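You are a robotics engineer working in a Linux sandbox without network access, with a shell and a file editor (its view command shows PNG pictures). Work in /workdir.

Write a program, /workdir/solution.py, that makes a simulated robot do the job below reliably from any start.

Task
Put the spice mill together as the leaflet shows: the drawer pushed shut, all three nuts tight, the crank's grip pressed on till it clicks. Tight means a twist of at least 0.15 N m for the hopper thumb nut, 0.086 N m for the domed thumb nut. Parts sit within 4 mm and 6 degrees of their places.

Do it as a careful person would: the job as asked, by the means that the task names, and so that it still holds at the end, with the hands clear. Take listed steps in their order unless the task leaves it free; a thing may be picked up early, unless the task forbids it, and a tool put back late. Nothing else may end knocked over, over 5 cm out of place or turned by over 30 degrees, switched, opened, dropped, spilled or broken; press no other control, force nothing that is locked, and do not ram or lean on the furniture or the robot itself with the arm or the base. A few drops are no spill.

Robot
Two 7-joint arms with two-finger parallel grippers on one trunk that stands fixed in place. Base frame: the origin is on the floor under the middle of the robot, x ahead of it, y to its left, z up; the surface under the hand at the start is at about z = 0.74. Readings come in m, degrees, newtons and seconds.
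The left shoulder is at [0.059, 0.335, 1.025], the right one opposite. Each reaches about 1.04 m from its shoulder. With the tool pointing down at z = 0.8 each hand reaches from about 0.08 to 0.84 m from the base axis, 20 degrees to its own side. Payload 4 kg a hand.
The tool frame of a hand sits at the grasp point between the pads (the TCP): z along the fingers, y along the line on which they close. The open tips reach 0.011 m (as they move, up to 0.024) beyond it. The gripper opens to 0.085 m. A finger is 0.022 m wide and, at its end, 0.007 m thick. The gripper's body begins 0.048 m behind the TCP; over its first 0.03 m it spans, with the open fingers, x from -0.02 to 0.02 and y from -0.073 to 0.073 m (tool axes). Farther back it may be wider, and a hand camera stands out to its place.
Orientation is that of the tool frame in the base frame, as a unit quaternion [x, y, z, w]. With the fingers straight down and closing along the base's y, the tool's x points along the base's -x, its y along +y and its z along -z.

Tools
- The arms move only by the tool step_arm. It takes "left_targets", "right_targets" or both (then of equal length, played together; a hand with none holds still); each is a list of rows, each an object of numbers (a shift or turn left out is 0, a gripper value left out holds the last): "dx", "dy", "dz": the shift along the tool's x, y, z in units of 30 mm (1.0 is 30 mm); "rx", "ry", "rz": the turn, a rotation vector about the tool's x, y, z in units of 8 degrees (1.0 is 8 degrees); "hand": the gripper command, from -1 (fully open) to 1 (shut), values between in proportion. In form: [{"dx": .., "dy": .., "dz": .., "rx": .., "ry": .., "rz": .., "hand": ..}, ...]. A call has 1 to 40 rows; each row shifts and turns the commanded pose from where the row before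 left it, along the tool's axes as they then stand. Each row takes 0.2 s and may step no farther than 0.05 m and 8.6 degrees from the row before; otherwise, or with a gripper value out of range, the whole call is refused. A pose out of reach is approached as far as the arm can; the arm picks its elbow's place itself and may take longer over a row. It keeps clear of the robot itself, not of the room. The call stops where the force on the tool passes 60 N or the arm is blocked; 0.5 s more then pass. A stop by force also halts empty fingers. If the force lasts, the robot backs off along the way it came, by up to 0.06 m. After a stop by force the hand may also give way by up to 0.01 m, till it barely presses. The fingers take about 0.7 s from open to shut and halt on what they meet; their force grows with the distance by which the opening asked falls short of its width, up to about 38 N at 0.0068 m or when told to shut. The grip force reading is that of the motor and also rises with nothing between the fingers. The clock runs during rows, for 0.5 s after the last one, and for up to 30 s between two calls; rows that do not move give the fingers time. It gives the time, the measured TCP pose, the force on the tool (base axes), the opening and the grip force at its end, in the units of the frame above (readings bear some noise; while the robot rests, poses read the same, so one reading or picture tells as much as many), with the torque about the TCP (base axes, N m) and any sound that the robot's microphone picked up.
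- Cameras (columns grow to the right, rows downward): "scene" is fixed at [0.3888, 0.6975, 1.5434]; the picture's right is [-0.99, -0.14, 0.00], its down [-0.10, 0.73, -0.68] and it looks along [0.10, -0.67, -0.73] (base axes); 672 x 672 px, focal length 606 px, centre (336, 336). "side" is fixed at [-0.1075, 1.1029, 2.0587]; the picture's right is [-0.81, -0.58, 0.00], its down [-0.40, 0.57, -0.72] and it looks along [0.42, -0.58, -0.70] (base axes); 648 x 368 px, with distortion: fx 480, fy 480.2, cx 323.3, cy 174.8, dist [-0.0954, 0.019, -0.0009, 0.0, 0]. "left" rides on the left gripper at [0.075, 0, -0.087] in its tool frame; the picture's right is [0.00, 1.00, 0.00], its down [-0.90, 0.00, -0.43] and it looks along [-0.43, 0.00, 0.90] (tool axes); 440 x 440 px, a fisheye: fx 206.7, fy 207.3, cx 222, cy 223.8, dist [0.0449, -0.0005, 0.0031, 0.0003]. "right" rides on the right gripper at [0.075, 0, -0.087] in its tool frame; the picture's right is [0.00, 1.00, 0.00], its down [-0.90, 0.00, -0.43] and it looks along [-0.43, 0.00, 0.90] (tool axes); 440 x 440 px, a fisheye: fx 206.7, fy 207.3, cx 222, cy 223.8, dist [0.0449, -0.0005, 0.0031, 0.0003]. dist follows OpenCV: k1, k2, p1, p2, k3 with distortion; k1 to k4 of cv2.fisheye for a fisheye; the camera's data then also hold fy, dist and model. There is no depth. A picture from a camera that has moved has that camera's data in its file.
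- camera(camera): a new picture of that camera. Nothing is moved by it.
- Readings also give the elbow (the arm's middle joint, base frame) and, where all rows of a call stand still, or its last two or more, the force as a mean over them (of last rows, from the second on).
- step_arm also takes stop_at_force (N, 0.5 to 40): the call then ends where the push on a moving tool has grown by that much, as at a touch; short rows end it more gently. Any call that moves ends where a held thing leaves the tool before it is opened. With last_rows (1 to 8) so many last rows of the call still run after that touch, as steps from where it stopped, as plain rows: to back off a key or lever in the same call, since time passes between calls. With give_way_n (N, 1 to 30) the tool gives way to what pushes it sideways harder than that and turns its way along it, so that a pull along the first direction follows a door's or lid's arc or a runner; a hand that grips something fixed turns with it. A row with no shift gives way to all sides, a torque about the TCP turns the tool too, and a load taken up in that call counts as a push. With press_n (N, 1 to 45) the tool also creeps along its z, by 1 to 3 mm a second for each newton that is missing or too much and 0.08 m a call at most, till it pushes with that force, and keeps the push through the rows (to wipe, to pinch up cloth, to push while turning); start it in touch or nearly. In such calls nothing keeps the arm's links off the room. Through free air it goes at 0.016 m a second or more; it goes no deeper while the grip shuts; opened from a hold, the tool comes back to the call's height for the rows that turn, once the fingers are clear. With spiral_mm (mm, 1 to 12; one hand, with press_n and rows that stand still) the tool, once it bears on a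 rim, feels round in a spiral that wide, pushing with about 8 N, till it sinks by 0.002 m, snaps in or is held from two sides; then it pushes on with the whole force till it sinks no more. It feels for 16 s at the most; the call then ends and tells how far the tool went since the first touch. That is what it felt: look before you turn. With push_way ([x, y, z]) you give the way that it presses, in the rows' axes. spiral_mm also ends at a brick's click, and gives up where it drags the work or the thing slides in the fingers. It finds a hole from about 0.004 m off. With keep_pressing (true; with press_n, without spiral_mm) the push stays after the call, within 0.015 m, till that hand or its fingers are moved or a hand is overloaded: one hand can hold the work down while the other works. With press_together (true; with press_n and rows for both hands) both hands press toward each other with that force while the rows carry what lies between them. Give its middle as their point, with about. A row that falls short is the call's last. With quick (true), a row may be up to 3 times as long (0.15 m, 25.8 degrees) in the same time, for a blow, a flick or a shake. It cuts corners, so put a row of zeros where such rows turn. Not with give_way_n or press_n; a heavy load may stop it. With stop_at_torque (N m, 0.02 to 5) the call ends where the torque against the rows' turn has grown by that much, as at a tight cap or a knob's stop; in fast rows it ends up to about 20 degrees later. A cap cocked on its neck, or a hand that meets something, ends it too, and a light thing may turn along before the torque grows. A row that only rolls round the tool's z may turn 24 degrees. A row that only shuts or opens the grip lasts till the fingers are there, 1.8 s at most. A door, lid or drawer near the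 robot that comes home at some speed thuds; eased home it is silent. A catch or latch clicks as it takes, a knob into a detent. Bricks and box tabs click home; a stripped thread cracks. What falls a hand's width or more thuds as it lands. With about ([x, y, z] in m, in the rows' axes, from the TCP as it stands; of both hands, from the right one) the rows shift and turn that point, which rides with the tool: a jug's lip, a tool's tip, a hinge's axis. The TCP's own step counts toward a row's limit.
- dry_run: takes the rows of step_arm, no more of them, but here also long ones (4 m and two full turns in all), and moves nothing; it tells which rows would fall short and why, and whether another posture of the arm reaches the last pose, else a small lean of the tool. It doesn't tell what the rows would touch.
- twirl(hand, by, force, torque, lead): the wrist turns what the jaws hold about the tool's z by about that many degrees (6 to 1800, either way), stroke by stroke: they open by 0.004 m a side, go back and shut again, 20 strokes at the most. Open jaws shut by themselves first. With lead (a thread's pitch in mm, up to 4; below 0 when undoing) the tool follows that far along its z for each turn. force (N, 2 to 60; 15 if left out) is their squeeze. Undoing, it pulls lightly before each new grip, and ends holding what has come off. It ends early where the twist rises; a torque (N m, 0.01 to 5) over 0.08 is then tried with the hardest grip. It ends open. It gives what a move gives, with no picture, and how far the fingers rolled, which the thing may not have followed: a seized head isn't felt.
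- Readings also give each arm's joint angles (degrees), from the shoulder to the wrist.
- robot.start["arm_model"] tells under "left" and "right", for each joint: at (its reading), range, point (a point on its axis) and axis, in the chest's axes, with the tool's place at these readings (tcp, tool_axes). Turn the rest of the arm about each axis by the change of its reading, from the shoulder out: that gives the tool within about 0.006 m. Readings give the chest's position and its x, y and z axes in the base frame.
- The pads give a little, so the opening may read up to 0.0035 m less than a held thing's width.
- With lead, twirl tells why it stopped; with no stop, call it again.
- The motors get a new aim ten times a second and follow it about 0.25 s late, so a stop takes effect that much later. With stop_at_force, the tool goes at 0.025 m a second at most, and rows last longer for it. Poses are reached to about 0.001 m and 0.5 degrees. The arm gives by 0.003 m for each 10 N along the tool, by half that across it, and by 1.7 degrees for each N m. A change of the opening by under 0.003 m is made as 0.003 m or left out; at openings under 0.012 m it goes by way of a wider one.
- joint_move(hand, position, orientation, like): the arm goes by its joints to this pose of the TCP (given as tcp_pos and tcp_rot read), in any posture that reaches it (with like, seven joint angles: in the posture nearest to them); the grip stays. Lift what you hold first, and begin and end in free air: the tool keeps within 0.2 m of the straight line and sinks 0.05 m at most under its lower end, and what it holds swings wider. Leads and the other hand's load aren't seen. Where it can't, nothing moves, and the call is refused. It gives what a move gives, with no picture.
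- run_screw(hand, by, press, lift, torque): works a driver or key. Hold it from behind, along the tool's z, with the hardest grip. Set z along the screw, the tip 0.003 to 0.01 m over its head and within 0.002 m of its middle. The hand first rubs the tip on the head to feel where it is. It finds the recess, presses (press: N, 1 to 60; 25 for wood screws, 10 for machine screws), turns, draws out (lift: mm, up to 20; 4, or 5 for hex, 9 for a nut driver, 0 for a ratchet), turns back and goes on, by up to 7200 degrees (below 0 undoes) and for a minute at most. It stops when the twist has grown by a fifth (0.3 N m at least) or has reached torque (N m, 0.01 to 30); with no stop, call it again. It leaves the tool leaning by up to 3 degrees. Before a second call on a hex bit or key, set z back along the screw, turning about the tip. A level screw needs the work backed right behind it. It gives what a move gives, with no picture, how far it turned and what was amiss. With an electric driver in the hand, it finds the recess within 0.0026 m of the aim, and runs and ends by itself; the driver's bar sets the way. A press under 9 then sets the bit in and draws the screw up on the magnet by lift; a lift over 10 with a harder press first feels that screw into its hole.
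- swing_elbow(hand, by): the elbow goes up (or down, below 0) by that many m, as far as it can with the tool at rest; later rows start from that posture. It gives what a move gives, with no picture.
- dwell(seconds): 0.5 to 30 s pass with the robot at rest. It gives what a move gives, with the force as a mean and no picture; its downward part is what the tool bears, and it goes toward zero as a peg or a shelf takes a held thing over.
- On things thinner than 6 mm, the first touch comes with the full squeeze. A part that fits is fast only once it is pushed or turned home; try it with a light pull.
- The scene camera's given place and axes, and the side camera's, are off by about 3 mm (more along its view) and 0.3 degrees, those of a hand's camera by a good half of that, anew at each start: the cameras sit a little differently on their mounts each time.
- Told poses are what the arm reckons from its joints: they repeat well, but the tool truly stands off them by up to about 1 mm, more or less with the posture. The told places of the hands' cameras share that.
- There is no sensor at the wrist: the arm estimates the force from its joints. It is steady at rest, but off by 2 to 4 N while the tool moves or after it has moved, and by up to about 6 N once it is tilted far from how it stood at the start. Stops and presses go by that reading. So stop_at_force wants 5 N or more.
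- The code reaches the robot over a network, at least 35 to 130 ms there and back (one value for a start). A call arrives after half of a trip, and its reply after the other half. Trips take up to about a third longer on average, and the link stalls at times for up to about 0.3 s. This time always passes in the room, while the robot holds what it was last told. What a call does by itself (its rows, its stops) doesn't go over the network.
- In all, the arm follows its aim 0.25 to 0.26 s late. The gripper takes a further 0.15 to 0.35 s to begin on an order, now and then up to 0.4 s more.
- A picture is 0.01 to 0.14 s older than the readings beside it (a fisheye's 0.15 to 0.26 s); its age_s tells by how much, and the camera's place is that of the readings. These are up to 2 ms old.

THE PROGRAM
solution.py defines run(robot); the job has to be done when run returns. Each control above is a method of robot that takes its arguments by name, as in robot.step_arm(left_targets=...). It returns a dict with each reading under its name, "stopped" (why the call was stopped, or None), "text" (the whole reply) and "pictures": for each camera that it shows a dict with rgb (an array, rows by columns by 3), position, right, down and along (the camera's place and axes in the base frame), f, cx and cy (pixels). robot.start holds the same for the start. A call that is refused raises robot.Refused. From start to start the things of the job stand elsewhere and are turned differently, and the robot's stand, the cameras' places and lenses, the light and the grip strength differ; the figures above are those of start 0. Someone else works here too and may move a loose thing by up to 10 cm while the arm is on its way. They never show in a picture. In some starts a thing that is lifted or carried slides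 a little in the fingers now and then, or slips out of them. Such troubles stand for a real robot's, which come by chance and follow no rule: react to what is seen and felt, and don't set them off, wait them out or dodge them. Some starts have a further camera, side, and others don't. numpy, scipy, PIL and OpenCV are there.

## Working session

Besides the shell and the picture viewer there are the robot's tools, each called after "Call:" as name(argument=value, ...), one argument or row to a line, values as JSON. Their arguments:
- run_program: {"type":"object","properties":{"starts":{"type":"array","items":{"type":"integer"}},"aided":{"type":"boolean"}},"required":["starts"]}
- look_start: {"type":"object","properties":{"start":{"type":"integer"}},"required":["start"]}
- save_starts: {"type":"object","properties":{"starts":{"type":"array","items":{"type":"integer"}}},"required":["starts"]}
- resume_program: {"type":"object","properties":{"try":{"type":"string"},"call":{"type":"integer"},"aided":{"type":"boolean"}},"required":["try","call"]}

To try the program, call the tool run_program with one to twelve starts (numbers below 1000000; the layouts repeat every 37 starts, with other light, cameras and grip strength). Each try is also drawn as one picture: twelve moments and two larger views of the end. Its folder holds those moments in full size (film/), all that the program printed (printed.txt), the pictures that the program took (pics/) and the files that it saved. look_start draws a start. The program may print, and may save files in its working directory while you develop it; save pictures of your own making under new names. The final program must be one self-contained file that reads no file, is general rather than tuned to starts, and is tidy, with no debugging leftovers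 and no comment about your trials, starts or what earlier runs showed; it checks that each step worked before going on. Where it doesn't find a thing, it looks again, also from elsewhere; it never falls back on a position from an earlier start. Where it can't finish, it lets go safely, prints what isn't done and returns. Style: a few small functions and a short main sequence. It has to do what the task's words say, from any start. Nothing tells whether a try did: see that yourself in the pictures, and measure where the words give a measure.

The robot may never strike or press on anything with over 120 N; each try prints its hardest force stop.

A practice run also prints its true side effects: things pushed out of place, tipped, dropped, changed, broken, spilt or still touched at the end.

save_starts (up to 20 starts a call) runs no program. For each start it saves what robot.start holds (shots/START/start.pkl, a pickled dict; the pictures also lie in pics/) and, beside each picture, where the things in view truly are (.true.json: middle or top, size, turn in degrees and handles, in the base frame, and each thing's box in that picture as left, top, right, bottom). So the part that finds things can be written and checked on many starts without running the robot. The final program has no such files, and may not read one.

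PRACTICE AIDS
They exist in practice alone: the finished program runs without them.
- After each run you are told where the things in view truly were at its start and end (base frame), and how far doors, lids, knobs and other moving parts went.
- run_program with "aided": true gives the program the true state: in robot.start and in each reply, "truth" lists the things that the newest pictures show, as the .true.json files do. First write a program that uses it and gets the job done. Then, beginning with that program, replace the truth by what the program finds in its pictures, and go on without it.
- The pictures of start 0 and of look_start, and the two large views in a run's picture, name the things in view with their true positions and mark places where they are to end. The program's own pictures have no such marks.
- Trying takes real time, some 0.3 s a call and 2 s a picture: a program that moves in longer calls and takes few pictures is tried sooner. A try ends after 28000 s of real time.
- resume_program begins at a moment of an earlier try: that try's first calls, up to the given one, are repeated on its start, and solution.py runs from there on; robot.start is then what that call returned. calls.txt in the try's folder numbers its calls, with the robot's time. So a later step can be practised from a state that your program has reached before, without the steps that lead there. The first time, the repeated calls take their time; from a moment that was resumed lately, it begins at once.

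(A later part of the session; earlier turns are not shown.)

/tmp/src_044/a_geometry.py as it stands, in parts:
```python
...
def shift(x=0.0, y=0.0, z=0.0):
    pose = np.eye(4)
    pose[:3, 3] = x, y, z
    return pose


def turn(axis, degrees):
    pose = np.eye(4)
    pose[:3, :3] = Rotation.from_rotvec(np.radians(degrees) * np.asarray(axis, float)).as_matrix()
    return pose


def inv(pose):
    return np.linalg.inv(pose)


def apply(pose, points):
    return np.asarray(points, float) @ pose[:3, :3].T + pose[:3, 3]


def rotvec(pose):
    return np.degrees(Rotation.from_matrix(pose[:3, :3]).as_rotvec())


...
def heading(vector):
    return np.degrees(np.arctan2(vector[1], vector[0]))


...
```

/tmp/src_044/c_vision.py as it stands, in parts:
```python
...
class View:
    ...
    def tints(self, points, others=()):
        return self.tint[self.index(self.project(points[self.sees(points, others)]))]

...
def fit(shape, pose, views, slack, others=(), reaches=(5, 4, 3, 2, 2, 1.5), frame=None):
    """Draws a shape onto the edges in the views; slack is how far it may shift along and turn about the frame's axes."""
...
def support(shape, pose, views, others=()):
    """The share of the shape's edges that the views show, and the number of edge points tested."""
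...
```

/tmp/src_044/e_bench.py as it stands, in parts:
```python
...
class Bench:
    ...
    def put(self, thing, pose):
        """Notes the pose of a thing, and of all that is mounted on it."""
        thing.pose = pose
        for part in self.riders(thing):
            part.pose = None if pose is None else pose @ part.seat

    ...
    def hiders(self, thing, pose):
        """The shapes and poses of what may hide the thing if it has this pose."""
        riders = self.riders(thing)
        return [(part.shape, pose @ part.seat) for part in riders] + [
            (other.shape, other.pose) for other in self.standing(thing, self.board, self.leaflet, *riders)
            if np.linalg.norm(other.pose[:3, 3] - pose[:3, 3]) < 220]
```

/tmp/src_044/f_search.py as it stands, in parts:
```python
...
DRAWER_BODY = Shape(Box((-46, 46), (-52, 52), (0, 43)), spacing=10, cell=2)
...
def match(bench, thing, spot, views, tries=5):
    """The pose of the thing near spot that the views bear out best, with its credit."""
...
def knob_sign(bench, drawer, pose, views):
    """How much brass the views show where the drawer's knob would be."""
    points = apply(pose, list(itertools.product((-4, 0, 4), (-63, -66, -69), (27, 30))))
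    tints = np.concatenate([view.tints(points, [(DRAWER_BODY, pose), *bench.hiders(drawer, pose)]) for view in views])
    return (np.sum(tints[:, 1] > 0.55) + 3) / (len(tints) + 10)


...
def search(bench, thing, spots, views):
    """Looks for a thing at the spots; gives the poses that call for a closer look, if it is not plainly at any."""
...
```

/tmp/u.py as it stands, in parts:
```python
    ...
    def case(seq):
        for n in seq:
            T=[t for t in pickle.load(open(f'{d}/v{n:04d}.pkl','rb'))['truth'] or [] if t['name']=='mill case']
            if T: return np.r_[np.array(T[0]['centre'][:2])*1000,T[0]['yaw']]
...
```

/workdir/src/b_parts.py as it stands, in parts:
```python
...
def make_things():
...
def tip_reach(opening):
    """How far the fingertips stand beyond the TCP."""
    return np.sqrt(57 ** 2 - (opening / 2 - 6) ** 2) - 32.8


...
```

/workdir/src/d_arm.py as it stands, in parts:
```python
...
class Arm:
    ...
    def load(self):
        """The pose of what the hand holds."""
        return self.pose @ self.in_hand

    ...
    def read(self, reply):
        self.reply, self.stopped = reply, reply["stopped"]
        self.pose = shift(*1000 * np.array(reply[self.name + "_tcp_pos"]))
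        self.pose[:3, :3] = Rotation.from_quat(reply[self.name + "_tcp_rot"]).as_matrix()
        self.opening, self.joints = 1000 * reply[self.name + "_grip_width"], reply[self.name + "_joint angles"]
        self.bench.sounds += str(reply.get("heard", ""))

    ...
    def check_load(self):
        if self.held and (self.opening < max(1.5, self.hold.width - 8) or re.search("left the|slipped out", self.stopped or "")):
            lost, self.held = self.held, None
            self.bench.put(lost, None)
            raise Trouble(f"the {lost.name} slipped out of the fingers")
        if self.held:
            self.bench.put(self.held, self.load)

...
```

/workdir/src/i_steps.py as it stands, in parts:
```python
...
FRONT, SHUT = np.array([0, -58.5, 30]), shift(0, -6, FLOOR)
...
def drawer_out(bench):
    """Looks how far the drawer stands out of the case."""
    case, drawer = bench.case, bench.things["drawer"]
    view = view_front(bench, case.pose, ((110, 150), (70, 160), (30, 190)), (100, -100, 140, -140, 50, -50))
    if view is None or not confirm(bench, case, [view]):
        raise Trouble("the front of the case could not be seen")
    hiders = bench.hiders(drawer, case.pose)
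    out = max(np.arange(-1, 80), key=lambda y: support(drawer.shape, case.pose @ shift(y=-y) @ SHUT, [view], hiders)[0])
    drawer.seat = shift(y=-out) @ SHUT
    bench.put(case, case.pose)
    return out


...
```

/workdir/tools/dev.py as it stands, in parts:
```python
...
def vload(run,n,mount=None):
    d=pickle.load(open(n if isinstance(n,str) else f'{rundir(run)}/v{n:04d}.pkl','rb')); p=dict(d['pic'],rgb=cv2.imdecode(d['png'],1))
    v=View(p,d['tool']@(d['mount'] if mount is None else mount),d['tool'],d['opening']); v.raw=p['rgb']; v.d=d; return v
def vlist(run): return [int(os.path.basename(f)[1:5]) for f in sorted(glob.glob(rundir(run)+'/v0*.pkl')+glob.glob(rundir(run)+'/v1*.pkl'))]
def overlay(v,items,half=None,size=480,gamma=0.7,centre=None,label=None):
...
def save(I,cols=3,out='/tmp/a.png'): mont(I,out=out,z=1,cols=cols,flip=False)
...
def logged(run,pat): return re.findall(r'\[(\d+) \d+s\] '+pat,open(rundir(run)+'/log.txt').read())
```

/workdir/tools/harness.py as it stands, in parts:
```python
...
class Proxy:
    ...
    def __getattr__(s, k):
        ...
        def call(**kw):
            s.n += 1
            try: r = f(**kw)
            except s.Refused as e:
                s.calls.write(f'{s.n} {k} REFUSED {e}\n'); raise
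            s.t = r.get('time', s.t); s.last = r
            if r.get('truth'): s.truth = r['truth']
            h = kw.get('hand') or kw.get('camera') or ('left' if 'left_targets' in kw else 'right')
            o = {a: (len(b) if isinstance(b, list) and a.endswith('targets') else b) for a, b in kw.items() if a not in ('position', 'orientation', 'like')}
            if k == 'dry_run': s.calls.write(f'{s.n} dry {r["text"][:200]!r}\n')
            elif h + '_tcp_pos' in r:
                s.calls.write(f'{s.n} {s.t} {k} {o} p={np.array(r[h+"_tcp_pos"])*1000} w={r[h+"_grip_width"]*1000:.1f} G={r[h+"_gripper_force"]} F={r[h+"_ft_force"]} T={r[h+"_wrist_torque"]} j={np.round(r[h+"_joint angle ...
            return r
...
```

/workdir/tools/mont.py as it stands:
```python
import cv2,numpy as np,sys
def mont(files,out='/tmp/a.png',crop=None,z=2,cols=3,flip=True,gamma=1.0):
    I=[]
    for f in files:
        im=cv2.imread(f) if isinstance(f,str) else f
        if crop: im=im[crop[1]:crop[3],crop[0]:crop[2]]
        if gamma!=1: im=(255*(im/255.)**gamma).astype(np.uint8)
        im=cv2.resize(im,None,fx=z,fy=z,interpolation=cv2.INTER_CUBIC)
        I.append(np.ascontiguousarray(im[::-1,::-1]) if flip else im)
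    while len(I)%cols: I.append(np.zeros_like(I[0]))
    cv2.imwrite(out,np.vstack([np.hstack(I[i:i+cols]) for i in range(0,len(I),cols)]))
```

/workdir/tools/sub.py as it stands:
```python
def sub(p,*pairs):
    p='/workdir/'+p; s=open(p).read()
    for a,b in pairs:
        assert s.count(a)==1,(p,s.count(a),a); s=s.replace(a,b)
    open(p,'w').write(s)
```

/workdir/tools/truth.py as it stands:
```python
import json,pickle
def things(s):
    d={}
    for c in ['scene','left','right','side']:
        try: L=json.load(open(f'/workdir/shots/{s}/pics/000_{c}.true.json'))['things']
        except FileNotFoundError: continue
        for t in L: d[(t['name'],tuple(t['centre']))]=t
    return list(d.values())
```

```bash
cd /workdir && cat > /tmp/d2.py <<'E'
import sys; sys.path.insert(0,'/workdir/tools')
from dev import *
T=make_things(); I=[]
KN=list(itertools.product((-4, 0, 4), (-63, -66, -69), (27, 30)))
KN2=list(itertools.product((-6,-3, 0, 3,6), (-63, -66), (23,27, 30)))
R=[]
for d in sorted(glob.glob('/workdir/runs/04[0-9]_*'))+sorted(glob.glob('/workdir/runs/03[5-9]_*')):
  if not os.path.exists(d+'/log.txt'): continue
  ck=sorted(glob.glob(d+'/ck_*.pkl'))
  if not ck: continue
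  arms=pickle.load(open(ck[0],'rb'))['arms']
  for n,o in logged(d,r'drawer out (-?\d+)'):
    v=vload(d,int(n)); v.tint-=arms[v.d['hand']]['cast']; c=v.d['poses']['case']; c=fit(T['case'].shape,c,[v],[4,4,.01,.01,.01,4])
    ys=np.arange(-1,80); H=[(T['case'].shape,c)]
    s=np.array([support(T['drawer'].shape,c@shift(y=-y)@SHUT,[v],H)[0] for y in ys])
    tt=[[v.tints(apply(c@shift(y=-y)@SHUT,K),H+[(DRAWER_BODY,c@shift(y=-y)@SHUT)])[:,1] for y in ys] for K in (KN,KN2)]
    R.append((d[-12:],n,int(o),s,tt))
pickle.dump(R,open('/tmp/d2.pkl','wb'))
E
OMP_NUM_THREADS=1 python3 /tmp/d2.py; cat > /tmp/d3.py <<'E'
import pickle,numpy as np
R=pickle.load(open('/tmp/d2.pkl','rb')); ys=np.arange(-1,80)
for name,ki,f in (('old',0,lambda t:(np.sum(t>0.55)+3)/(len(t)+10)),('cont',0,lambda t:(np.sum(np.clip((t-0.45)/0.4,0,1))+3)/(len(t)+10)),('cont2',1,lambda t:(np.sum(np.clip((t-0.45)/0.4,0,1))+3)/(len(t)+10)),('cont3',1,lambda t:(np.sum(np.clip((t-0.5)/0.3,0,1))+3)/(len(t)+10))):
  for w in (0.5,1):
    M=[];bad=[]
    for d,n,o,s,tt in R:
        sc=s+w*np.array([f(t) for t in tt[ki]]); a=sc.argmax(); far=np.abs(ys-ys[a])>8
        M.append(sc[a]-sc[far].max())
        if abs(ys[a]-o)>2 and o!=8 or (o==8 and ys[a]<20) or (o<2)!=(ys[a]<2): bad.append((d,n,o,int(ys[a])))
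    print(name,w,np.round(np.sort(M)[:6],2),np.round(np.median(M),2),bad)
E
python3 /tmp/d3.py
```

```text
old 0.5 [0.06 0.12 0.13 0.15 0.15 0.15] 0.4 [('038_start103', '182', -1, 3)]
old 1 [0.2  0.21 0.22 0.22 0.24 0.25] 0.47 [('038_start103', '182', -1, 3)]
cont 0.5 [0.08 0.1  0.12 0.14 0.15 0.16] 0.42 []
cont 1 [0.26 0.29 0.32 0.33 0.34 0.35] 0.52 []
cont2 0.5 [0.14 0.16 0.16 0.2  0.21 0.23] 0.45 []
cont2 1 [0.3  0.36 0.37 0.38 0.4  0.4 ] 0.58 []
cont3 0.5 [0.16 0.16 0.17 0.21 0.22 0.23] 0.45 []
cont3 1 [0.3  0.35 0.37 0.4  0.41 0.42] 0.61 [('038_start103', '182', -1, 3)]
```

```bash
cd /workdir && cp -r src /tmp/src_047 && PYTHONPATH=tools python3 - <<'E'
from sub import sub
sub('src/f_search.py',
('''itertools.product((-4, 0, 4), (-63, -66, -69), (27, 30))))''','''itertools.product(range(-6, 7, 3), (-63, -66), (23, 27, 30))))'''),
('''(np.sum(tints[:, 1] > 0.55) + 3)''','''(np.clip((tints[:, 1] - 0.45) / 0.4, 0, 1).sum() + 3)'''))
sub('src/i_steps.py',
('''    hiders = bench.hiders(drawer, case.pose)
    out = max(np.arange(-1, 80), key=lambda y: support(drawer.shape, case.pose @ shift(y=-y) @ SHUT, [view], hiders)[0])
    drawer.seat = shift(y=-out) @ SHUT
    bench.put(case, case.pose)
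    return out
''','''    hiders, poses = bench.hiders(drawer, case.pose), [case.pose @ shift(y=-out) @ SHUT for out in range(80)]
    out = np.argmax([support(drawer.shape, pose, [view], hiders)[0] + knob_sign(bench, drawer, pose, [view]) for pose in poses])
    drawer.pose, drawer.seat = poses[out], shift(y=-out) @ SHUT
    return out
'''))
E
cat tools/events.py | head -40; ls runs | cut -c1-3 | uniq -c | tr '\n' ' '; ls runs/047_start129 | grep -v '^v0' | head -30
```

```text
# things that jumped between two pictures without being held, and slips with their outcome
import sys; sys.path.insert(0,'/workdir/tools')
from dev import *
from sv import NAMES
for d in sorted(sum([glob.glob(f'/workdir/runs/{r}_*') for r in sys.argv[1:]],[])):
    log=open(d+'/log.txt').read(); calls={int(c.split()[0]):c for c in open(d+'/calllog.txt')}
    picks=[(int(n),NAMES[t]) for n,t in re.findall(r'\[(\d+) \d+s\] pick (.*?) (?:left|right)',log)]
    slips=[(int(n),NAMES[t]) for n,t in re.findall(r'\[(\d+) \d+s\] TROUBLE the (.*?) slipped',log)]
    last={}; out=[]
    for f in sorted(glob.glob(d+'/v*.pkl')):
        n=int(f[-8:-4]); v=pickle.load(open(f,'rb')); T=[t for t in v['truth'] or [] if t['name'] in NAMES.values() and abs(t['centre'][1])<.56]
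        for t in T:
            k=t['name']; c=np.array(t['centre'])*1000
            if k=='hopper thumb nut': continue
            if k in last:
                m,c0,tl,held=last[k]; s=[a for a,b in slips if m<=a<=n and b==k]
                if s: out.append(f"slip {k.split()[-1]} z{re.search(r'p=.\s*\S+\s+\S+\s+(\d+)',calls[s[0]]).group(1)} went {np.hypot(*(c-c0)[:2]):.0f} tilt {tl}>{t['tilt']}")
                elif np.hypot(*(c-c0)[:2])>15 and not held and not (v['held'] and NAMES[v['held']]==k) and not (k=='mill drawer' and abs(c[2]-782)<2):
                    out.append(f"JUMP {k.split()[-1]} {m}-{n} by {np.hypot(*(c-c0)[:2]):.0f} z{c[2]:.0f} (going for {[b.split()[-1] for a,b in picks if a<n][-1:]})")
            last[k]=n,c,t['tilt'],bool(v['held']) and NAMES[v['held']]==k
    print(d[14:],'; '.join(out[:7]))
      1 003       1 004       1 005       2 006       1 007       1 008       1 009       1 010       1 011       1 012       1 013       1 014       1 015       1 016       1 017       1 018       1 019       1 020       1 021       1 022      12 023      12 024      12 025      12 026       8 027       8 028       1 029       4 030       1 031       1 032       1 033       1 034       1 035       1 036       1 037      12 038       1 039       1 040       1 041       1 042       1 043      12 044       1 045       1 046      12 047 calllog.txt
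calls.txt
ck_01.pkl
ck_02.pkl
film
film.png
log.txt
pics
printed.txt
solution.py
```

```bash
cd /workdir && OMP_NUM_THREADS=1 python3 tools/events.py 023 024 025 026 027 028 030 038 2>&1 | grep -E "slip|JUMP" | cut -c1-220; for r in 044 047; do grep -H "slipped" runs/${r}_*/log.txt | grep TROUBLE | sed "s/runs.//; s/.log.txt//; s/TROUBLE the//; s/slipped out of the fingers//; s/'//g" | cut -c1-130; done; cat runs/047_start129/printed.txt | head -30
```

```text
027_start0 slip drawer z822 went 0 tilt 0>0; slip drawer z822 went 1 tilt 0>0
027_start1 JUMP case 151-154 by 15 z794 (going for ['drawer'])
027_start2 slip drawer z864 went 39 tilt 0>0
027_start3 JUMP case 115-118 by 15 z794 (going for ['drawer']); JUMP case 122-125 by 16 z794 (going for ['drawer']); JUMP case 143-146 by 15 z794 (going for ['drawer']); JUMP case 487-490 by 17 z794 (going for ['drawer']
027_start4 JUMP grip 225-242 by 73 z753 (going for ['drawer'])
028_start2 slip crank z793 went 0 tilt 0>0; slip crank z860 went 15 tilt 0>0; slip crank z858 went 9 tilt 0>0; slip grip z787 went 17 tilt 78>180
028_start3 slip ring z797 went 17 tilt 19>22
030_start64 slip hopper z896 went 17 tilt 0>0
038_start100 JUMP grip 133-137 by 73 z753 (going for ['ring']); JUMP grip 137-139 by 79 z752 (going for ['ring'])
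038_start105 slip case z877 went 8 tilt 0>0; JUMP hopper 243-248 by 98 z779 (going for ['drawer']); JUMP case 256-265 by 30 z794 (going for ['drawer']); slip drawer z820 went 454 tilt 0>46; JUMP ring 256-265 by 81 z760 (
038_start107 JUMP case 541-556 by 17 z794 (going for ['nut']); JUMP ring 541-556 by 19 z826 (going for ['nut']); JUMP spindle 541-556 by 18 z861 (going for ['nut']); JUMP hopper 541-556 by 17 z845 (going for ['nut'])
038_start82 slip ring z823 went 31 tilt 0>0; slip spindle z785 went 2 tilt 98>98; slip nut z863 went 7 tilt 0>0; slip nut z796 went 0 tilt 0>0
044_start113:[449 1113s]  domed nut  [fit_dome, mount, lower, go, follow, check_load]
044_start127:[153 299s]  case  [place_case, put_down, go, follow, check_load]
044_start127:[256 494s]  case  [place_case, put_down, go, follow, check_load]
044_start127:[376 724s]  case  [place_case, put_down, go, follow, check_load]
044_start127:[482 918s]  case  [place_case, put_down, go, follow, check_load]
047_start122:[372 607s]  first nut  [fit_nut, mount, lower, go, follow, check_load]
047_start122:[546 1060s]  second nut  [fit_nut, mount, lower, go, follow, check_load]
047_start129:[110 198s]  drawer  [insert_drawer, go, follow, check_load]
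047_start129:[169 270s]  drawer  [insert_drawer, go, follow, check_load]
047_start133:[193 316s]  drawer  [insert_drawer, go, follow, check_load]
047_start136:[209 374s]  ring  [mount, fetch, pick, rise, line, follow, check_load]
047_start138:[221 385s]  spindle  [mount, lower, go, follow, check_load]
047_start138:[329 539s]  first nut  [fit_nut, mount, lower, go, follow, check_load]
```

View /workdir/runs/047_start129/film.png

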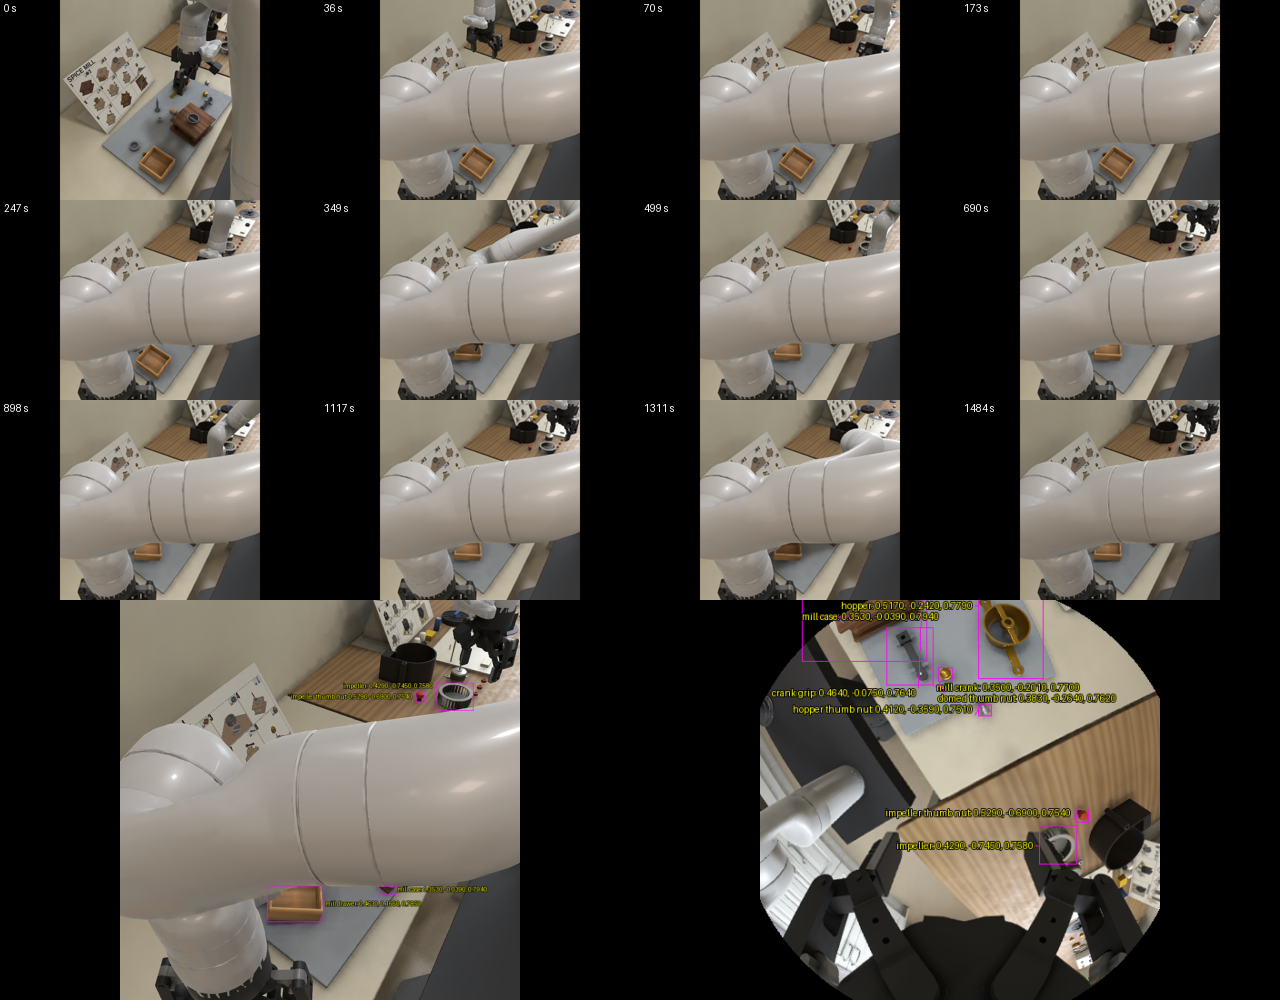

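```bash
cd /workdir && for x in "129 98 111" "129 158 170" "133 180 194"; do set -- $x; awk -v a=$2 -v b=$3 '$1>=a && $1<=b' runs/047_start$1/calllog.txt | sed "s/{'//; s/_targets'//" | cut -c1-260; grep -E "^\[($(seq -s'|' $2 $3)) " runs/047_start$1/log.txt | cut -c1-170; echo; done
```

```text
98 186.5 step_arm left: 15} p=[437.  191.3 860. ] w=18.7 G=0.0 F=[-0.7, 0.3, 0.8] T=[-0.18, 0.08, 0.16] j=[  0  30 -28 110  19  45  56]  
99 187.3 joint_move hand': 'left'} p=[436.6 191.8 860.2] w=18.7 G=0.1 F=[-1.1, 0.2, 0.8] T=[-0.09, 0.02, 0.14] j=[  0  30 -28 110  19  45  56]  
101 189.2 step_arm left: 3} p=[436.1 191.3 832. ] w=18.7 G=0.1 F=[-1.8, -0.6, 3.3] T=[0.05, -0.18, 0.14] j=[  2  33 -26 112  21  40  54]  
103 191.6 step_arm left: 5, 'stop_at_force': 7} p=[436.1 191.8 809.8] w=18.7 G=0.1 F=[-1.9, -0.5, 1.6] T=[0.1, -0.18, 0.18] j=[  3  35 -24 113  23  37  53]  
104 192.4 joint_move hand': 'left'} p=[436.4 191.8 810.1] w=18.7 G=0.0 F=[-1.8, -0.6, 1.6] T=[0.12, -0.16, 0.18] j=[  3  35 -24 113  23  37  53]  
105 193.8 step_arm left: 1} p=[436.4 191.8 810.2] w=4.8 G=34.2 F=[-1.7, -0.6, 1.6] T=[0.1, -0.16, 0.19] j=[  3  35 -24 113  23  37  53]  
107 195.8 step_arm left: 4} p=[436.4 192.  824.8] w=4.8 G=33.9 F=[-1.9, -0.3, -1.6] T=[-0.07, -0.3, -0.06] j=[  2  34 -25 112  22  39  54]  
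109 dry 'every row is in reach'
110 197.7 step_arm left: 15} p=[434.9 190.5 901.3] w=0.0 G=30.0 F=[-3.0, -1.1, -1.0] T=[0.04, -0.28, 0.0] j=[ -2  26 -30 107  16  51  57] stopped in row 5 (left hand): the held thing left the tool; the commanded pose is now the measured one 
111 198.9 step_arm left: 1} p=[434.8 191.  901.4] w=10.1 G=0.0 F=[-1.9, -1.8, -0.4] T=[0.1, -0.15, 0.05] j=[ -2  26 -30 107  16  51  57]  
[100 187s] confirm drawer 0.73 moved [ 0.3  0.2 -0. ] 0.4  
[102 189s] confirm drawer 0.71 moved [ 0.   0.2 -0. ] 0.1  
[106 194s] in hand drawer [-0.3 -0.1  0. ] [ 0. -0.  0.] support 0.63 279 w 4.8 
[108 196s] in hand drawer [-0.1 -0.   0.6] [ 0.  -0.1  0. ] support 0.66 279 w 4.8 
[110 198s] TROUBLE the drawer slipped out of the fingers ['insert_drawer', 'go', 'follow', 'check_load']

158 258.2 joint_move hand': 'left'} p=[453.4 189.8 860. ] w=19.7 G=0.0 F=[-0.7, 0.4, -0.5] T=[-0.1, 0.03, 0.03] j=[  5  30 -21 107  14  46  61]  
160 260.0 step_arm left: 3} p=[452.5 189.9 832.1] w=19.7 G=0.1 F=[-1.8, 0.1, 1.5] T=[-0.01, -0.17, 0.13] j=[  6  33 -19 109  16  41  60]  
162 262.4 step_arm left: 5, 'stop_at_force': 7} p=[453.6 189.9 810.1] w=19.7 G=0.0 F=[-1.9, 0.1, 1.7] T=[-0.19, -0.24, 0.07] j=[  7  36 -18 110  17  38  59]  
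163 263.1 joint_move hand': 'left'} p=[453.5 189.9 810.2] w=19.7 G=0.0 F=[-2.0, 0.2, 1.6] T=[-0.19, -0.26, 0.06] j=[  7  36 -18 110  17  38  59]  
164 264.5 step_arm left: 1} p=[453.5 189.9 810.2] w=4.8 G=34.3 F=[-1.7, 0.3, 1.6] T=[-0.13, -0.2, 0.21] j=[  7  36 -18 110  17  38  59]  
166 266.4 step_arm left: 4} p=[453.3 189.6 824.8] w=4.8 G=34.4 F=[-2.0, -0.8, -2.3] T=[0.02, -0.29, -0.06] j=[  6  34 -19 109  16  40  60]  
168 dry 'every row is in reach'
169 269.8 step_arm left: 15} p=[418.3 160.9 901.3] w=0.0 G=29.3 F=[-0.9, 2.0, 0.9] T=[-0.26, -0.13, 0.14] j=[ 17  22 -11 108   5  49  14] stopped in row 11 (left hand): the held thing left the tool; the commanded pose is now the measured one 
170 271.0 step_arm left: 1} p=[418.3 160.7 901.4] w=10.1 G=0.0 F=[-1.1, 2.0, 1.0] T=[-0.23, -0.16, 0.14] j=[ 17  22 -11 108   5  49  14]  
[159 258s] confirm drawer 0.72 moved [-0.2 -0.2 -0. ] 0.4  
[161 260s] confirm drawer 0.69 moved [-0. -0. -0.] 0.0  
[165 264s] in hand drawer [-0.9 -0.1  0. ] [ 0. -0.  0.] support 0.58 282 w 4.8 
[167 266s] in hand drawer [-0.1 -0.   0.8] [ 0. -0.  0.] support 0.62 283 w 4.8 
[169 270s] TROUBLE the drawer slipped out of the fingers ['insert_drawer', 'go', 'follow', 'check_load']

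180 dry 'every row is in reach'
181 304.4 step_arm right: 24} p=[314.6  69.7 859.4] w=19.1 G=0.1 F=[-2.1, -0.1, 0.8] T=[0.13, -0.28, -0.09] j=[ 37  39 -32  96  24  53  22]  
182 305.3 joint_move hand': 'right'} p=[314.7  69.3 859.6] w=19.1 G=0.1 F=[-2.0, -0.1, 0.8] T=[0.13, -0.27, -0.1] j=[ 37  38 -32  96  24  53  22]  
184 307.2 step_arm right: 3} p=[314.4  69.  832.2] w=19.1 G=0.1 F=[1.0, 1.0, 1.8] T=[0.01, 0.22, 0.04] j=[ 38  41 -31  97  26  49  21]  
186 309.6 step_arm right: 5, 'stop_at_force': 7} p=[314.4  69.4 810.3] w=19.1 G=0.1 F=[0.6, 1.1, 1.1] T=[-0.03, 0.04, 0.18] j=[ 39  43 -29  98  27  46  20]  
187 310.4 joint_move hand': 'right'} p=[314.5  69.6 810.7] w=19.1 G=0.0 F=[0.6, 1.1, 1.2] T=[-0.03, 0.04, 0.17] j=[ 39  43 -29  98  27  46  20]  
188 311.6 step_arm right: 1} p=[314.6  69.6 810.8] w=4.8 G=25.8 F=[0.7, 1.0, 1.3] T=[-0.01, 0.04, 0.17] j=[ 39  43 -29  98  27  46  20]  
190 313.5 step_arm right: 4} p=[314.7  69.9 825.6] w=4.8 G=25.4 F=[0.0, 1.5, -0.8] T=[-0.15, 0.06, -0.11] j=[ 38  42 -30  98  26  48  21]  
192 dry 'every row is in reach'
193 316.0 step_arm right: 19} p=[366.5  85.8 881.7] w=0.0 G=20.6 F=[0.4, 0.4, -1.3] T=[0.07, 0.08, -0.15] j=[ 38  40 -26  85  19  59   9] stopped in row 6 (right hand): the held thing left the tool; the commanded pose is now the measured one 
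194 317.2 step_arm right: 1} p=[366.4  85.9 881.5] w=9.9 G=0.1 F=[0.5, 0.4, -1.4] T=[0.1, 0.09, -0.15] j=[ 38  40 -26  85  19  59   9]  
[183 305s] confirm drawer 0.59 moved [-0.3  0.2 -0. ] 0.2  
[185 307s] confirm drawer 0.57 moved [ 0.1 -0.  -0. ] 0.0  
[189 312s] in hand drawer [ 0.4 -0.   0. ] [ 0. -0.  0.] support 0.48 280 w 4.8 
[191 314s] in hand drawer [-0.2  0.   1.6] [ 0.  -0.1  0. ] support 0.68 280 w 4.8 
[193 316s] TROUBLE the drawer slipped out of the fingers ['insert_drawer', 'go', 'follow', 'check_load']
```

```bash
cd /workdir && awk '/^\[24[0-9] /,/drawer out/' runs/047_start133/log.txt | grep -E "in hand|confirm case|pick" | cut -c1-110 | head -50; awk '$1>=245 && $1<=335' runs/047_start133/calllog.txt | grep "stop_at" | sed "s/{'//; s/_targets'//; s/T=.*\] //" | cut -c1-150
```

```text
246 393.0 step_arm right: 11, 'stop_at_force': 10} p=[685.3 -52.7 798.5] w=85.1 G=0.0 F=[-1.6, 2.9, 0.0]  
262 422.1 step_arm right: 11, 'stop_at_force': 10} p=[685.2 -52.6 799.2] w=84.9 G=0.1 F=[-0.8, 1.9, 1.3]  
277 451.4 step_arm right: 5, 'stop_at_force': 7} p=[292.   75.6 810.3] w=18.9 G=0.0 F=[-0.2, 1.9, 1.9]  
285 462.6 step_arm right: 2, 'stop_at_force': 10} p=[568.5 150.4 821.5] w=5.3 G=26.3 F=[-0.1, 0.8, 1.4]  
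291 468.7 step_arm right: 7, 'stop_at_force': 6} p=[562.5 124.8 824.8] w=5.3 G=25.9 F=[1.7, 5.6, -0.3]  
298 476.3 step_arm right: 7, 'stop_at_force': 6} p=[559.5 115.2 828.6] w=5.3 G=25.5 F=[0.4, 3.1, -0.1]  
305 483.9 step_arm right: 7, 'stop_at_force': 6} p=[556.2 114.5 826.2] w=5.3 G=26.2 F=[0.9, 5.5, -0.3]  
312 491.1 step_arm right: 7, 'stop_at_force': 6} p=[556.8 105.2 828. ] w=5.3 G=24.9 F=[-0.5, 3.4, 1.5]  
319 498.6 step_arm right: 7, 'stop_at_force': 6} p=[552.5  96.9 826.9] w=5.3 G=25.3 F=[1.1, 6.1, 1.4]  
326 506.3 step_arm right: 7, 'stop_at_force': 6} p=[550.4  88.3 833.3] w=5.3 G=25.7 F=[-0.4, 2.8, 0.1]  
328 508.9 step_arm right: 6, 'stop_at_force': 8} p=[546.   64.8 830.2] w=5.3 G=25.9 F=[0.1, 2.6, -0.3]  
330 512.3 step_arm right: 10, 'stop_at_force': 8} p=[538.9  28.4 827.4] w=5.3 G=25.7 F=[1.6, 3.3, -0.5]  
```

```bash
cd /workdir && awk '/^\[27[0-9] /,/drawer out/' runs/047_start133/log.txt | grep -E "in hand|confirm case|pick" | cut -c1-110 | head -50; cat > /tmp/d4.py <<'E'
import sys; sys.path.insert(0,'/workdir/tools')
from dev import *
T=make_things(); I=[]; run='047_start133'
for n in vlist(run):
    if not 279<=n<=331: continue
    v=vload(run,n)
    if v.d['held']!='drawer': continue
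    if n==280: ih=v.d['in_hand']
    p=v.tool@ih; pads=shift(*apply(v.tool,(tip_reach(5)-6)*Z))@turn(Z,heading(v.tool[:3,1])-90)
    best=max((fit(T['drawer'].shape,pads@turn(X,a)@inv(pads)@p,[v],[1,.1,2,3,1,.5],(),(3,2,2,1.5,1.5,1.5),pads) for a in (0,2,-2,4,-4)),key=lambda q:support(T['drawer'].shape,q,[v])[0])
    d=inv(pads)@best@inv(p)@pads
    print(n,'sup %.2f'%support(T['drawer'].shape,best,[v])[0],d[:3,3],rotvec(d),'used',(inv(pads)@v.tool@v.d['in_hand']@inv(p)@pads)[:3,3], 'sup %.2f'%support(T['drawer'].shape,v.tool@v.d['in_hand'],[v])[0], 'mid',apply(inv(pads)@p,T['drawer'].shape.middle))
    if len(I)<6 and n in (282,287,292,299,313,327): I.append(overlay(v,[(T['drawer'].shape,best)],label=n))
save(I)
E
OMP_NUM_THREADS=1 python3 /tmp/d4.py
```

```text
[280 453s] in hand drawer [0.2 0.  0. ] [ 0. -0.  0.] support 0.46 285 w 4.8 
[282 455s] in hand drawer [-0.1  0.   1.6] [0. 0. 0.] support 0.57 287 w 4.8 
[287 463s] in hand drawer [-0.1  0.   2.8] [ 0.  -0.1  0. ] support 0.46 292 w 5.3 
[287 463s] confirm case 0.72 moved [ 1.3  0.3 -0. ] 0.7  
[289 465s] in hand drawer [-0.1 -0.   0.1] [-0.  -0.1  0. ] support 0.46 293 w 5.3 
[289 465s] confirm case 0.75 moved [-0.3 -0.5 -0. ] 0.2  
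[292 469s] in hand drawer [-0.1  0.   1.3] [ 0.  -0.1  0. ] support 0.50 294 w 5.3 
[292 469s] confirm case 0.74 moved [-1.9 -9.5 -0. ] 0.1  
[294 471s] in hand drawer [-0.1  0.   0.5] [ 0.  -0.1  0. ] support 0.47 294 w 5.3 
[294 471s] confirm case 0.69 moved [ 0.3  0.1 -0. ] 0.4  
[296 473s] in hand drawer [-0.   0.   0.1] [ 0. -0.  0.] support 0.47 294 w 5.3 
[296 473s] confirm case 0.75 moved [-0.4 -0.2 -0. ] 0.2  
[299 476s] in hand drawer [ 0.  -0.  -1.7] [-0.  0. -0.] support 0.44 293 w 5.3 
[299 476s] confirm case 0.73 moved [-0.3 -1.5 -0. ] 0.3  
[301 479s] in hand drawer [-0.1  0.   1.1] [ 0.  -0.1  0. ] support 0.47 294 w 5.3 
[301 479s] confirm case 0.70 moved [ 0.   0.6 -0. ] 0.3  
[303 480s] in hand drawer [-0.   0.   0.1] [ 0. -0.  0.] support 0.50 294 w 5.3 
[303 480s] confirm case 0.73 moved [ 0.3 -0.5 -0. ] 0.1  
[306 484s] in hand drawer [-0.   0.   1.4] [ 0. -0.  0.] support 0.52 300 w 5.3 
[306 484s] confirm case 0.75 moved [-2.  -9.7 -0. ] 0.0  
[308 486s] in hand drawer [-0.  -0.  -0.4] [ 0. -0.  0.] support 0.44 297 w 5.3 
[308 486s] confirm case 0.70 moved [-0.1  0.1 -0. ] 0.2  
[310 488s] in hand drawer [-0. -0.  0.] [0. 0. 0.] support 0.45 297 w 5.3 
[310 488s] confirm case 0.69 moved [ 0.2  0.2 -0. ] 0.1  
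[313 491s] in hand drawer [-0.  0.  2.] [ 0. -0.  0.] support 0.45 309 w 5.3 
[313 491s] confirm case 0.74 moved [-1.5 -8.6 -0. ] 0.2  
[315 493s] in hand drawer [-0.   0.  -0.3] [-0.  0.  0.] support 0.42 308 w 5.3 
[315 493s] confirm case 0.77 moved [-0.  -0.8 -0. ] 0.0  
[317 495s] in hand drawer [-0.  0. -0.] [-0.  0.  0.] support 0.43 308 w 5.3 
[317 495s] confirm case 0.71 moved [ 0.2  0.8 -0. ] 0.3  
[320 499s] in hand drawer [-0.1  0.   0.8] [ 0.  -0.1  0. ] support 0.50 310 w 5.3 
[320 499s] confirm case 0.70 moved [-1.7 -8.6 -0. ] 0.4  
[322 501s] in hand drawer [-0.   0.  -0.1] [0. 0. 0.] support 0.42 310 w 5.3 
[322 501s] confirm case 0.72 moved [ 0.1 -0.1 -0. ] 0.1  
[324 503s] in hand drawer [-0.  0. -0.] [ 0. -0.  0.] support 0.43 310 w 5.3 
[324 503s] confirm case 0.73 moved [-0.2  0.  -0. ] 0.2  
[327 506s] in hand drawer [-0.1 -0.   1.1] [ 0. -0.  0.] support 0.39 314 w 5.3 
[327 506s] confirm case 0.75 moved [-0.1 -0.5 -0. ] 0.2  
[329 509s] in hand drawer [ 0.  -0.  -2.4] [-0.  0. -0.] support 0.33 303 w 5.3 
[329 509s] confirm case 0.69 moved [-0.2  0.3 -0. ] 0.2  
[331 512s] in hand drawer [-0.1 -0.  -2. ] [ 0.  -0.1  0. ] support 0.24 294 w 5.3 
[331 512s] confirm case 0.69 moved [-0.1 -0.4 -0. ] 0.0  
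[338 524s] confirm case 0.66 moved [-1.   0.1 -0. ] 0.3  
280 sup 0.74 [ 0.24 -0.01 -0.97] [-0.61 -0.54 -0.25] used [ 0. -0. -0.] sup 0.48 mid [ -0.12  40.85 -17.58]
282 sup 0.73 [ 0.23 -0.01 -0.9 ] [-0.68 -0.53 -0.27] used [-0.16  0.04 -0.  ] sup 0.46 mid [ -0.14  40.84 -17.6 ]
287 sup 0.64 [-0.03 -0.04 -2.61] [-3.99 -0.59 -0.29] used [-0.1   0.04 -1.58] sup 0.35 mid [ -0.14  40.86 -17.56]
289 sup 0.62 [-0.08 -0.03 -2.58] [-4.03 -0.6  -0.32] used [-0.06  0.04 -4.41] sup 0.46 mid [ -0.12  40.86 -17.55]
292 sup 0.57 [-0.63  0.01 -1.47] [-2.7  -1.04  0.03] used [-0.05  0.03 -4.47] sup 0.39 mid [ -0.13  40.83 -17.62]
294 sup 0.50 [-0.61  0.01 -1.59] [-2.78 -0.99  0.01] used [-0.04  0.04 -5.73] sup 0.46 mid [ -0.12  40.85 -17.57]
296 sup 0.52 [-0.64  0.01 -1.56] [-2.87 -0.97  0.  ] used [-0.04  0.02 -6.2 ] sup 0.47 mid [ -0.23  40.79 -17.72]
299 sup 0.54 [-0.21 -0.04 -2.43] [-4.1  -0.8  -0.28] used [-0.01  0.04 -6.26] sup 0.36 mid [ -0.21  40.87 -17.54]
301 sup 0.53 [-0.71  0.   -0.75] [-2.97 -1.09  0.05] used [-0.03  0.04 -4.51] sup 0.40 mid [ -0.22  40.86 -17.55]
303 sup 0.53 [-0.54  0.02 -1.8 ] [-2.36 -0.94  0.1 ] used [-0.01  0.04 -5.63] sup 0.50 mid [ -0.22  40.86 -17.55]
306 sup 0.58 [-0.66 -0.01 -0.8 ] [-3.61 -0.86  0.02] used [-0.    0.03 -5.71] sup 0.41 mid [ -0.23  40.83 -17.62]
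308 sup 0.52 [-0.9  -0.03  0.19] [-4.1  -1.18  0.03] used [ 0.02  0.04 -7.07] sup 0.43 mid [ -0.21  40.85 -17.56]
310 sup 0.51 [-0.8  -0.02 -0.28] [-3.91 -1.12  0.04] used [ 0.05  0.04 -6.7 ] sup 0.45 mid [ -0.22  40.85 -17.58]
313 sup 0.56 [-0.72 -0.02 -0.39] [-5.03 -0.98 -0.02] used [ 0.06  0.02 -6.74] sup 0.33 mid [ -0.23  40.8  -17.69]
315 sup 0.51 [-0.57 -0.   -1.69] [-3.91 -0.99  0.1 ] used [ 0.09  0.05 -8.69] sup 0.42 mid [ -0.21  40.86 -17.56]
317 sup 0.52 [-0.58 -0.01 -1.55] [-4.01 -0.97  0.07] used [ 0.1   0.05 -8.4 ] sup 0.43 mid [ -0.21  40.85 -17.58]
320 sup 0.57 [-0.62 -0.01 -1.36] [-4.43 -0.97  0.1 ] used [ 0.07  0.04 -8.36] sup 0.43 mid [ -0.28  40.84 -17.59]
322 sup 0.52 [-0.7  -0.01 -0.1 ] [-5.29 -0.94  0.08] used [ 0.11  0.07 -9.19] sup 0.42 mid [ -0.29  40.9  -17.46]
324 sup 0.48 [-0.78 -0.02  0.09] [-2.74 -0.4   0.08] used [ 0.12  0.08 -9.12] sup 0.43 mid [ -0.29  40.91 -17.44]
327 sup 0.50 [-0.55 -0.01 -1.19] [-5.17 -0.97  0.13] used [ 0.13  0.06 -9.1 ] sup 0.37 mid [ -0.28  40.88 -17.5 ]
329 sup 0.37 [-0.36 -0.01  0.56] [-3.05  0.05  0.16] used [  0.16   0.06 -10.2 ] sup 0.24 mid [ -0.29  40.87 -17.53]
331 sup 0.29 [-0.53  0.02  0.61] [ 0.93 -0.01 -0.14] used [ 0.15  0.05 -7.81] sup 0.20 mid [ -0.29  40.86 -17.56]
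```

View /tmp/a.png

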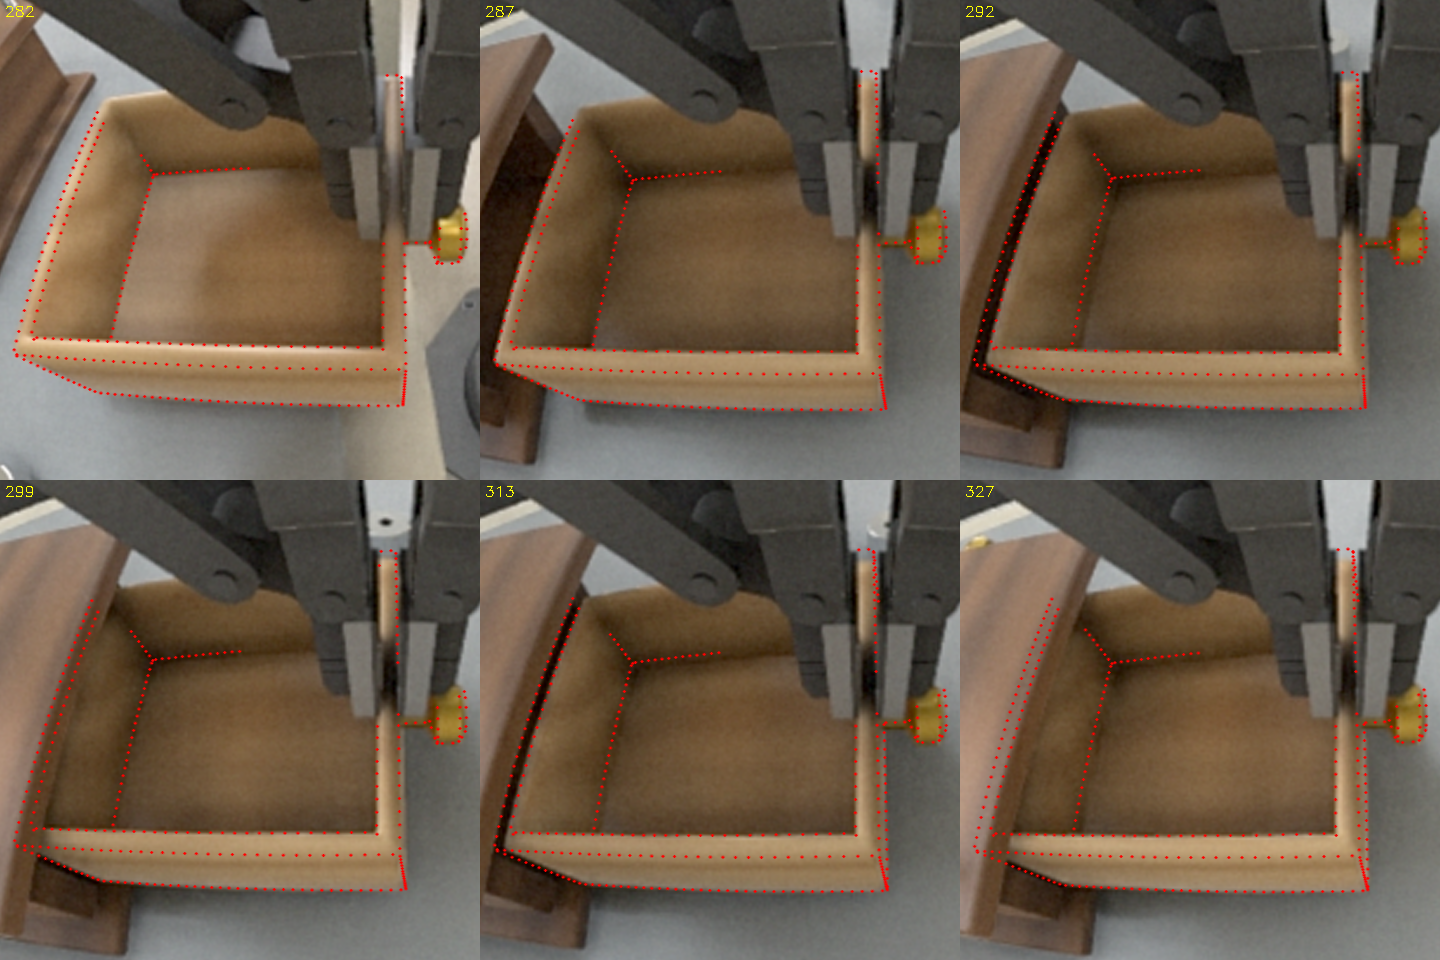

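```bash
cd /workdir && cat > /tmp/d5.py <<'E'
import sys; sys.path.insert(0,'/workdir/tools')
from dev import *
for d in sorted(sum([glob.glob(f'/workdir/runs/{r}_*') for r in ('027','028','030','038','044','047')],[])):
    log=open(d+'/log.txt').read(); calls={int(c.split()[0]):c for c in open(d+'/calllog.txt')}; vs=vlist(d)
    for n,t in re.findall(r'\[(\d+) \d+s\] TROUBLE the (.*?) slipped',log):
        n=int(n); p=np.array(re.search(r'p=\[(.*?)\]',calls[n]).group(1).split(),float)
        D=pickle.load(open(f'{d}/v{max(v for v in vs if v<n):04d}.pkl','rb')); c=D['poses']['case']
        after=[l for l in log.split('\n') if re.match(r'\[(\d+) \d+s\] (search|closer) '+t+r' \[',l) and int(l[1:].split()[0])>n][:1]
        q=np.array(re.search(t+r' \[(.*?)\]',after[0]).group(1).split(),float) if after else np.full(3,np.nan)
        print(d[14:],t,'fell from z %.0f'%p[2],'mill %.0f away'%np.hypot(*(p-c[:3,3])[:2]),'landed %.0f from hand'%np.hypot(*(q-p)[:2]),re.search(r'tilt \S+',after[0]).group(0) if after else '')
E
OMP_NUM_THREADS=1 python3 /tmp/d5.py; for d in runs/044_* runs/047_*; do echo -n "$(grep "'stop_at_force': 6" $d/calllog.txt | grep -c 'w=[45]\.') "; done
```

```text
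027_start0 drawer fell from z 822 mill 345 away landed 50 from hand tilt 0.0
027_start0 drawer fell from z 822 mill 258 away landed 50 from hand tilt 0.0
027_start2 drawer fell from z 864 mill 143 away landed 56 from hand tilt 0.0
027_start3 case fell from z 854 mill 0 away landed nan from hand 
028_start2 crank fell from z 793 mill 107 away landed 1 from hand tilt 0.0
028_start2 crank fell from z 861 mill 87 away landed 11 from hand tilt 0.0
028_start2 crank fell from z 859 mill 92 away landed 11 from hand tilt 0.0
028_start2 grip fell from z 788 mill 370 away landed 25 from hand tilt 180.0
028_start3 ring fell from z 798 mill 283 away landed 68 from hand tilt 25.1
028_start4 second nut fell from z 815 mill 146 away landed 41 from hand tilt 180.0
030_start35 first nut fell from z 906 mill 78 away landed nan from hand 
030_start35 first nut fell from z 906 mill 78 away landed nan from hand 
030_start64 hopper fell from z 896 mill 143 away landed 36 from hand tilt 0.0
030_start72 first nut fell from z 896 mill 78 away landed nan from hand 
030_start72 first nut fell from z 896 mill 78 away landed nan from hand 
038_start103 second nut fell from z 792 mill 209 away landed 50 from hand tilt 91.2
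038_start105 case fell from z 878 mill 32 away landed 23 from hand tilt 0.0
038_start105 drawer fell from z 821 mill 184 away landed 153 from hand tilt 0.0
038_start107 second nut fell from z 851 mill 109 away landed 24 from hand tilt 0.0
038_start82 ring fell from z 824 mill 172 away landed 46 from hand tilt 0.0
038_start82 spindle fell from z 785 mill 165 away landed 41 from hand tilt 98.9
038_start82 domed nut fell from z 864 mill 166 away landed 17 from hand tilt 0.0
038_start82 domed nut fell from z 797 mill 186 away landed 2 from hand tilt 0.0
044_start113 domed nut fell from z 891 mill 157 away landed 29 from hand tilt 0.0
044_start127 case fell from z 917 mill 1 away landed 4 from hand tilt 0.0
044_start127 case fell from z 928 mill 2 away landed 11 from hand tilt 0.0
044_start127 case fell from z 929 mill 79 away landed 17 from hand tilt 0.0
044_start127 case fell from z 926 mill 88 away landed 1 from hand tilt 0.0
047_start122 first nut fell from z 817 mill 328 away landed 120 from hand tilt 0.0
047_start122 second nut fell from z 849 mill 126 away landed 35 from hand tilt 0.0
047_start129 drawer fell from z 901 mill 243 away landed 31 from hand tilt 0.0
047_start129 drawer fell from z 901 mill 209 away landed nan from hand 
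047_start133 drawer fell from z 882 mill 198 away landed 30 from hand tilt 0.0
047_start136 ring fell from z 796 mill 262 away landed 1 from hand tilt 0.0
047_start138 spindle fell from z 882 mill 100 away landed 32 from hand tilt 0.0
047_start138 first nut fell from z 819 mill 213 away landed 85 from hand tilt 180.0
1 1 1 1 1 1 1 1 1 1 1 1 1 1 1 1 1 0 1 6 1 1 1 1 
```

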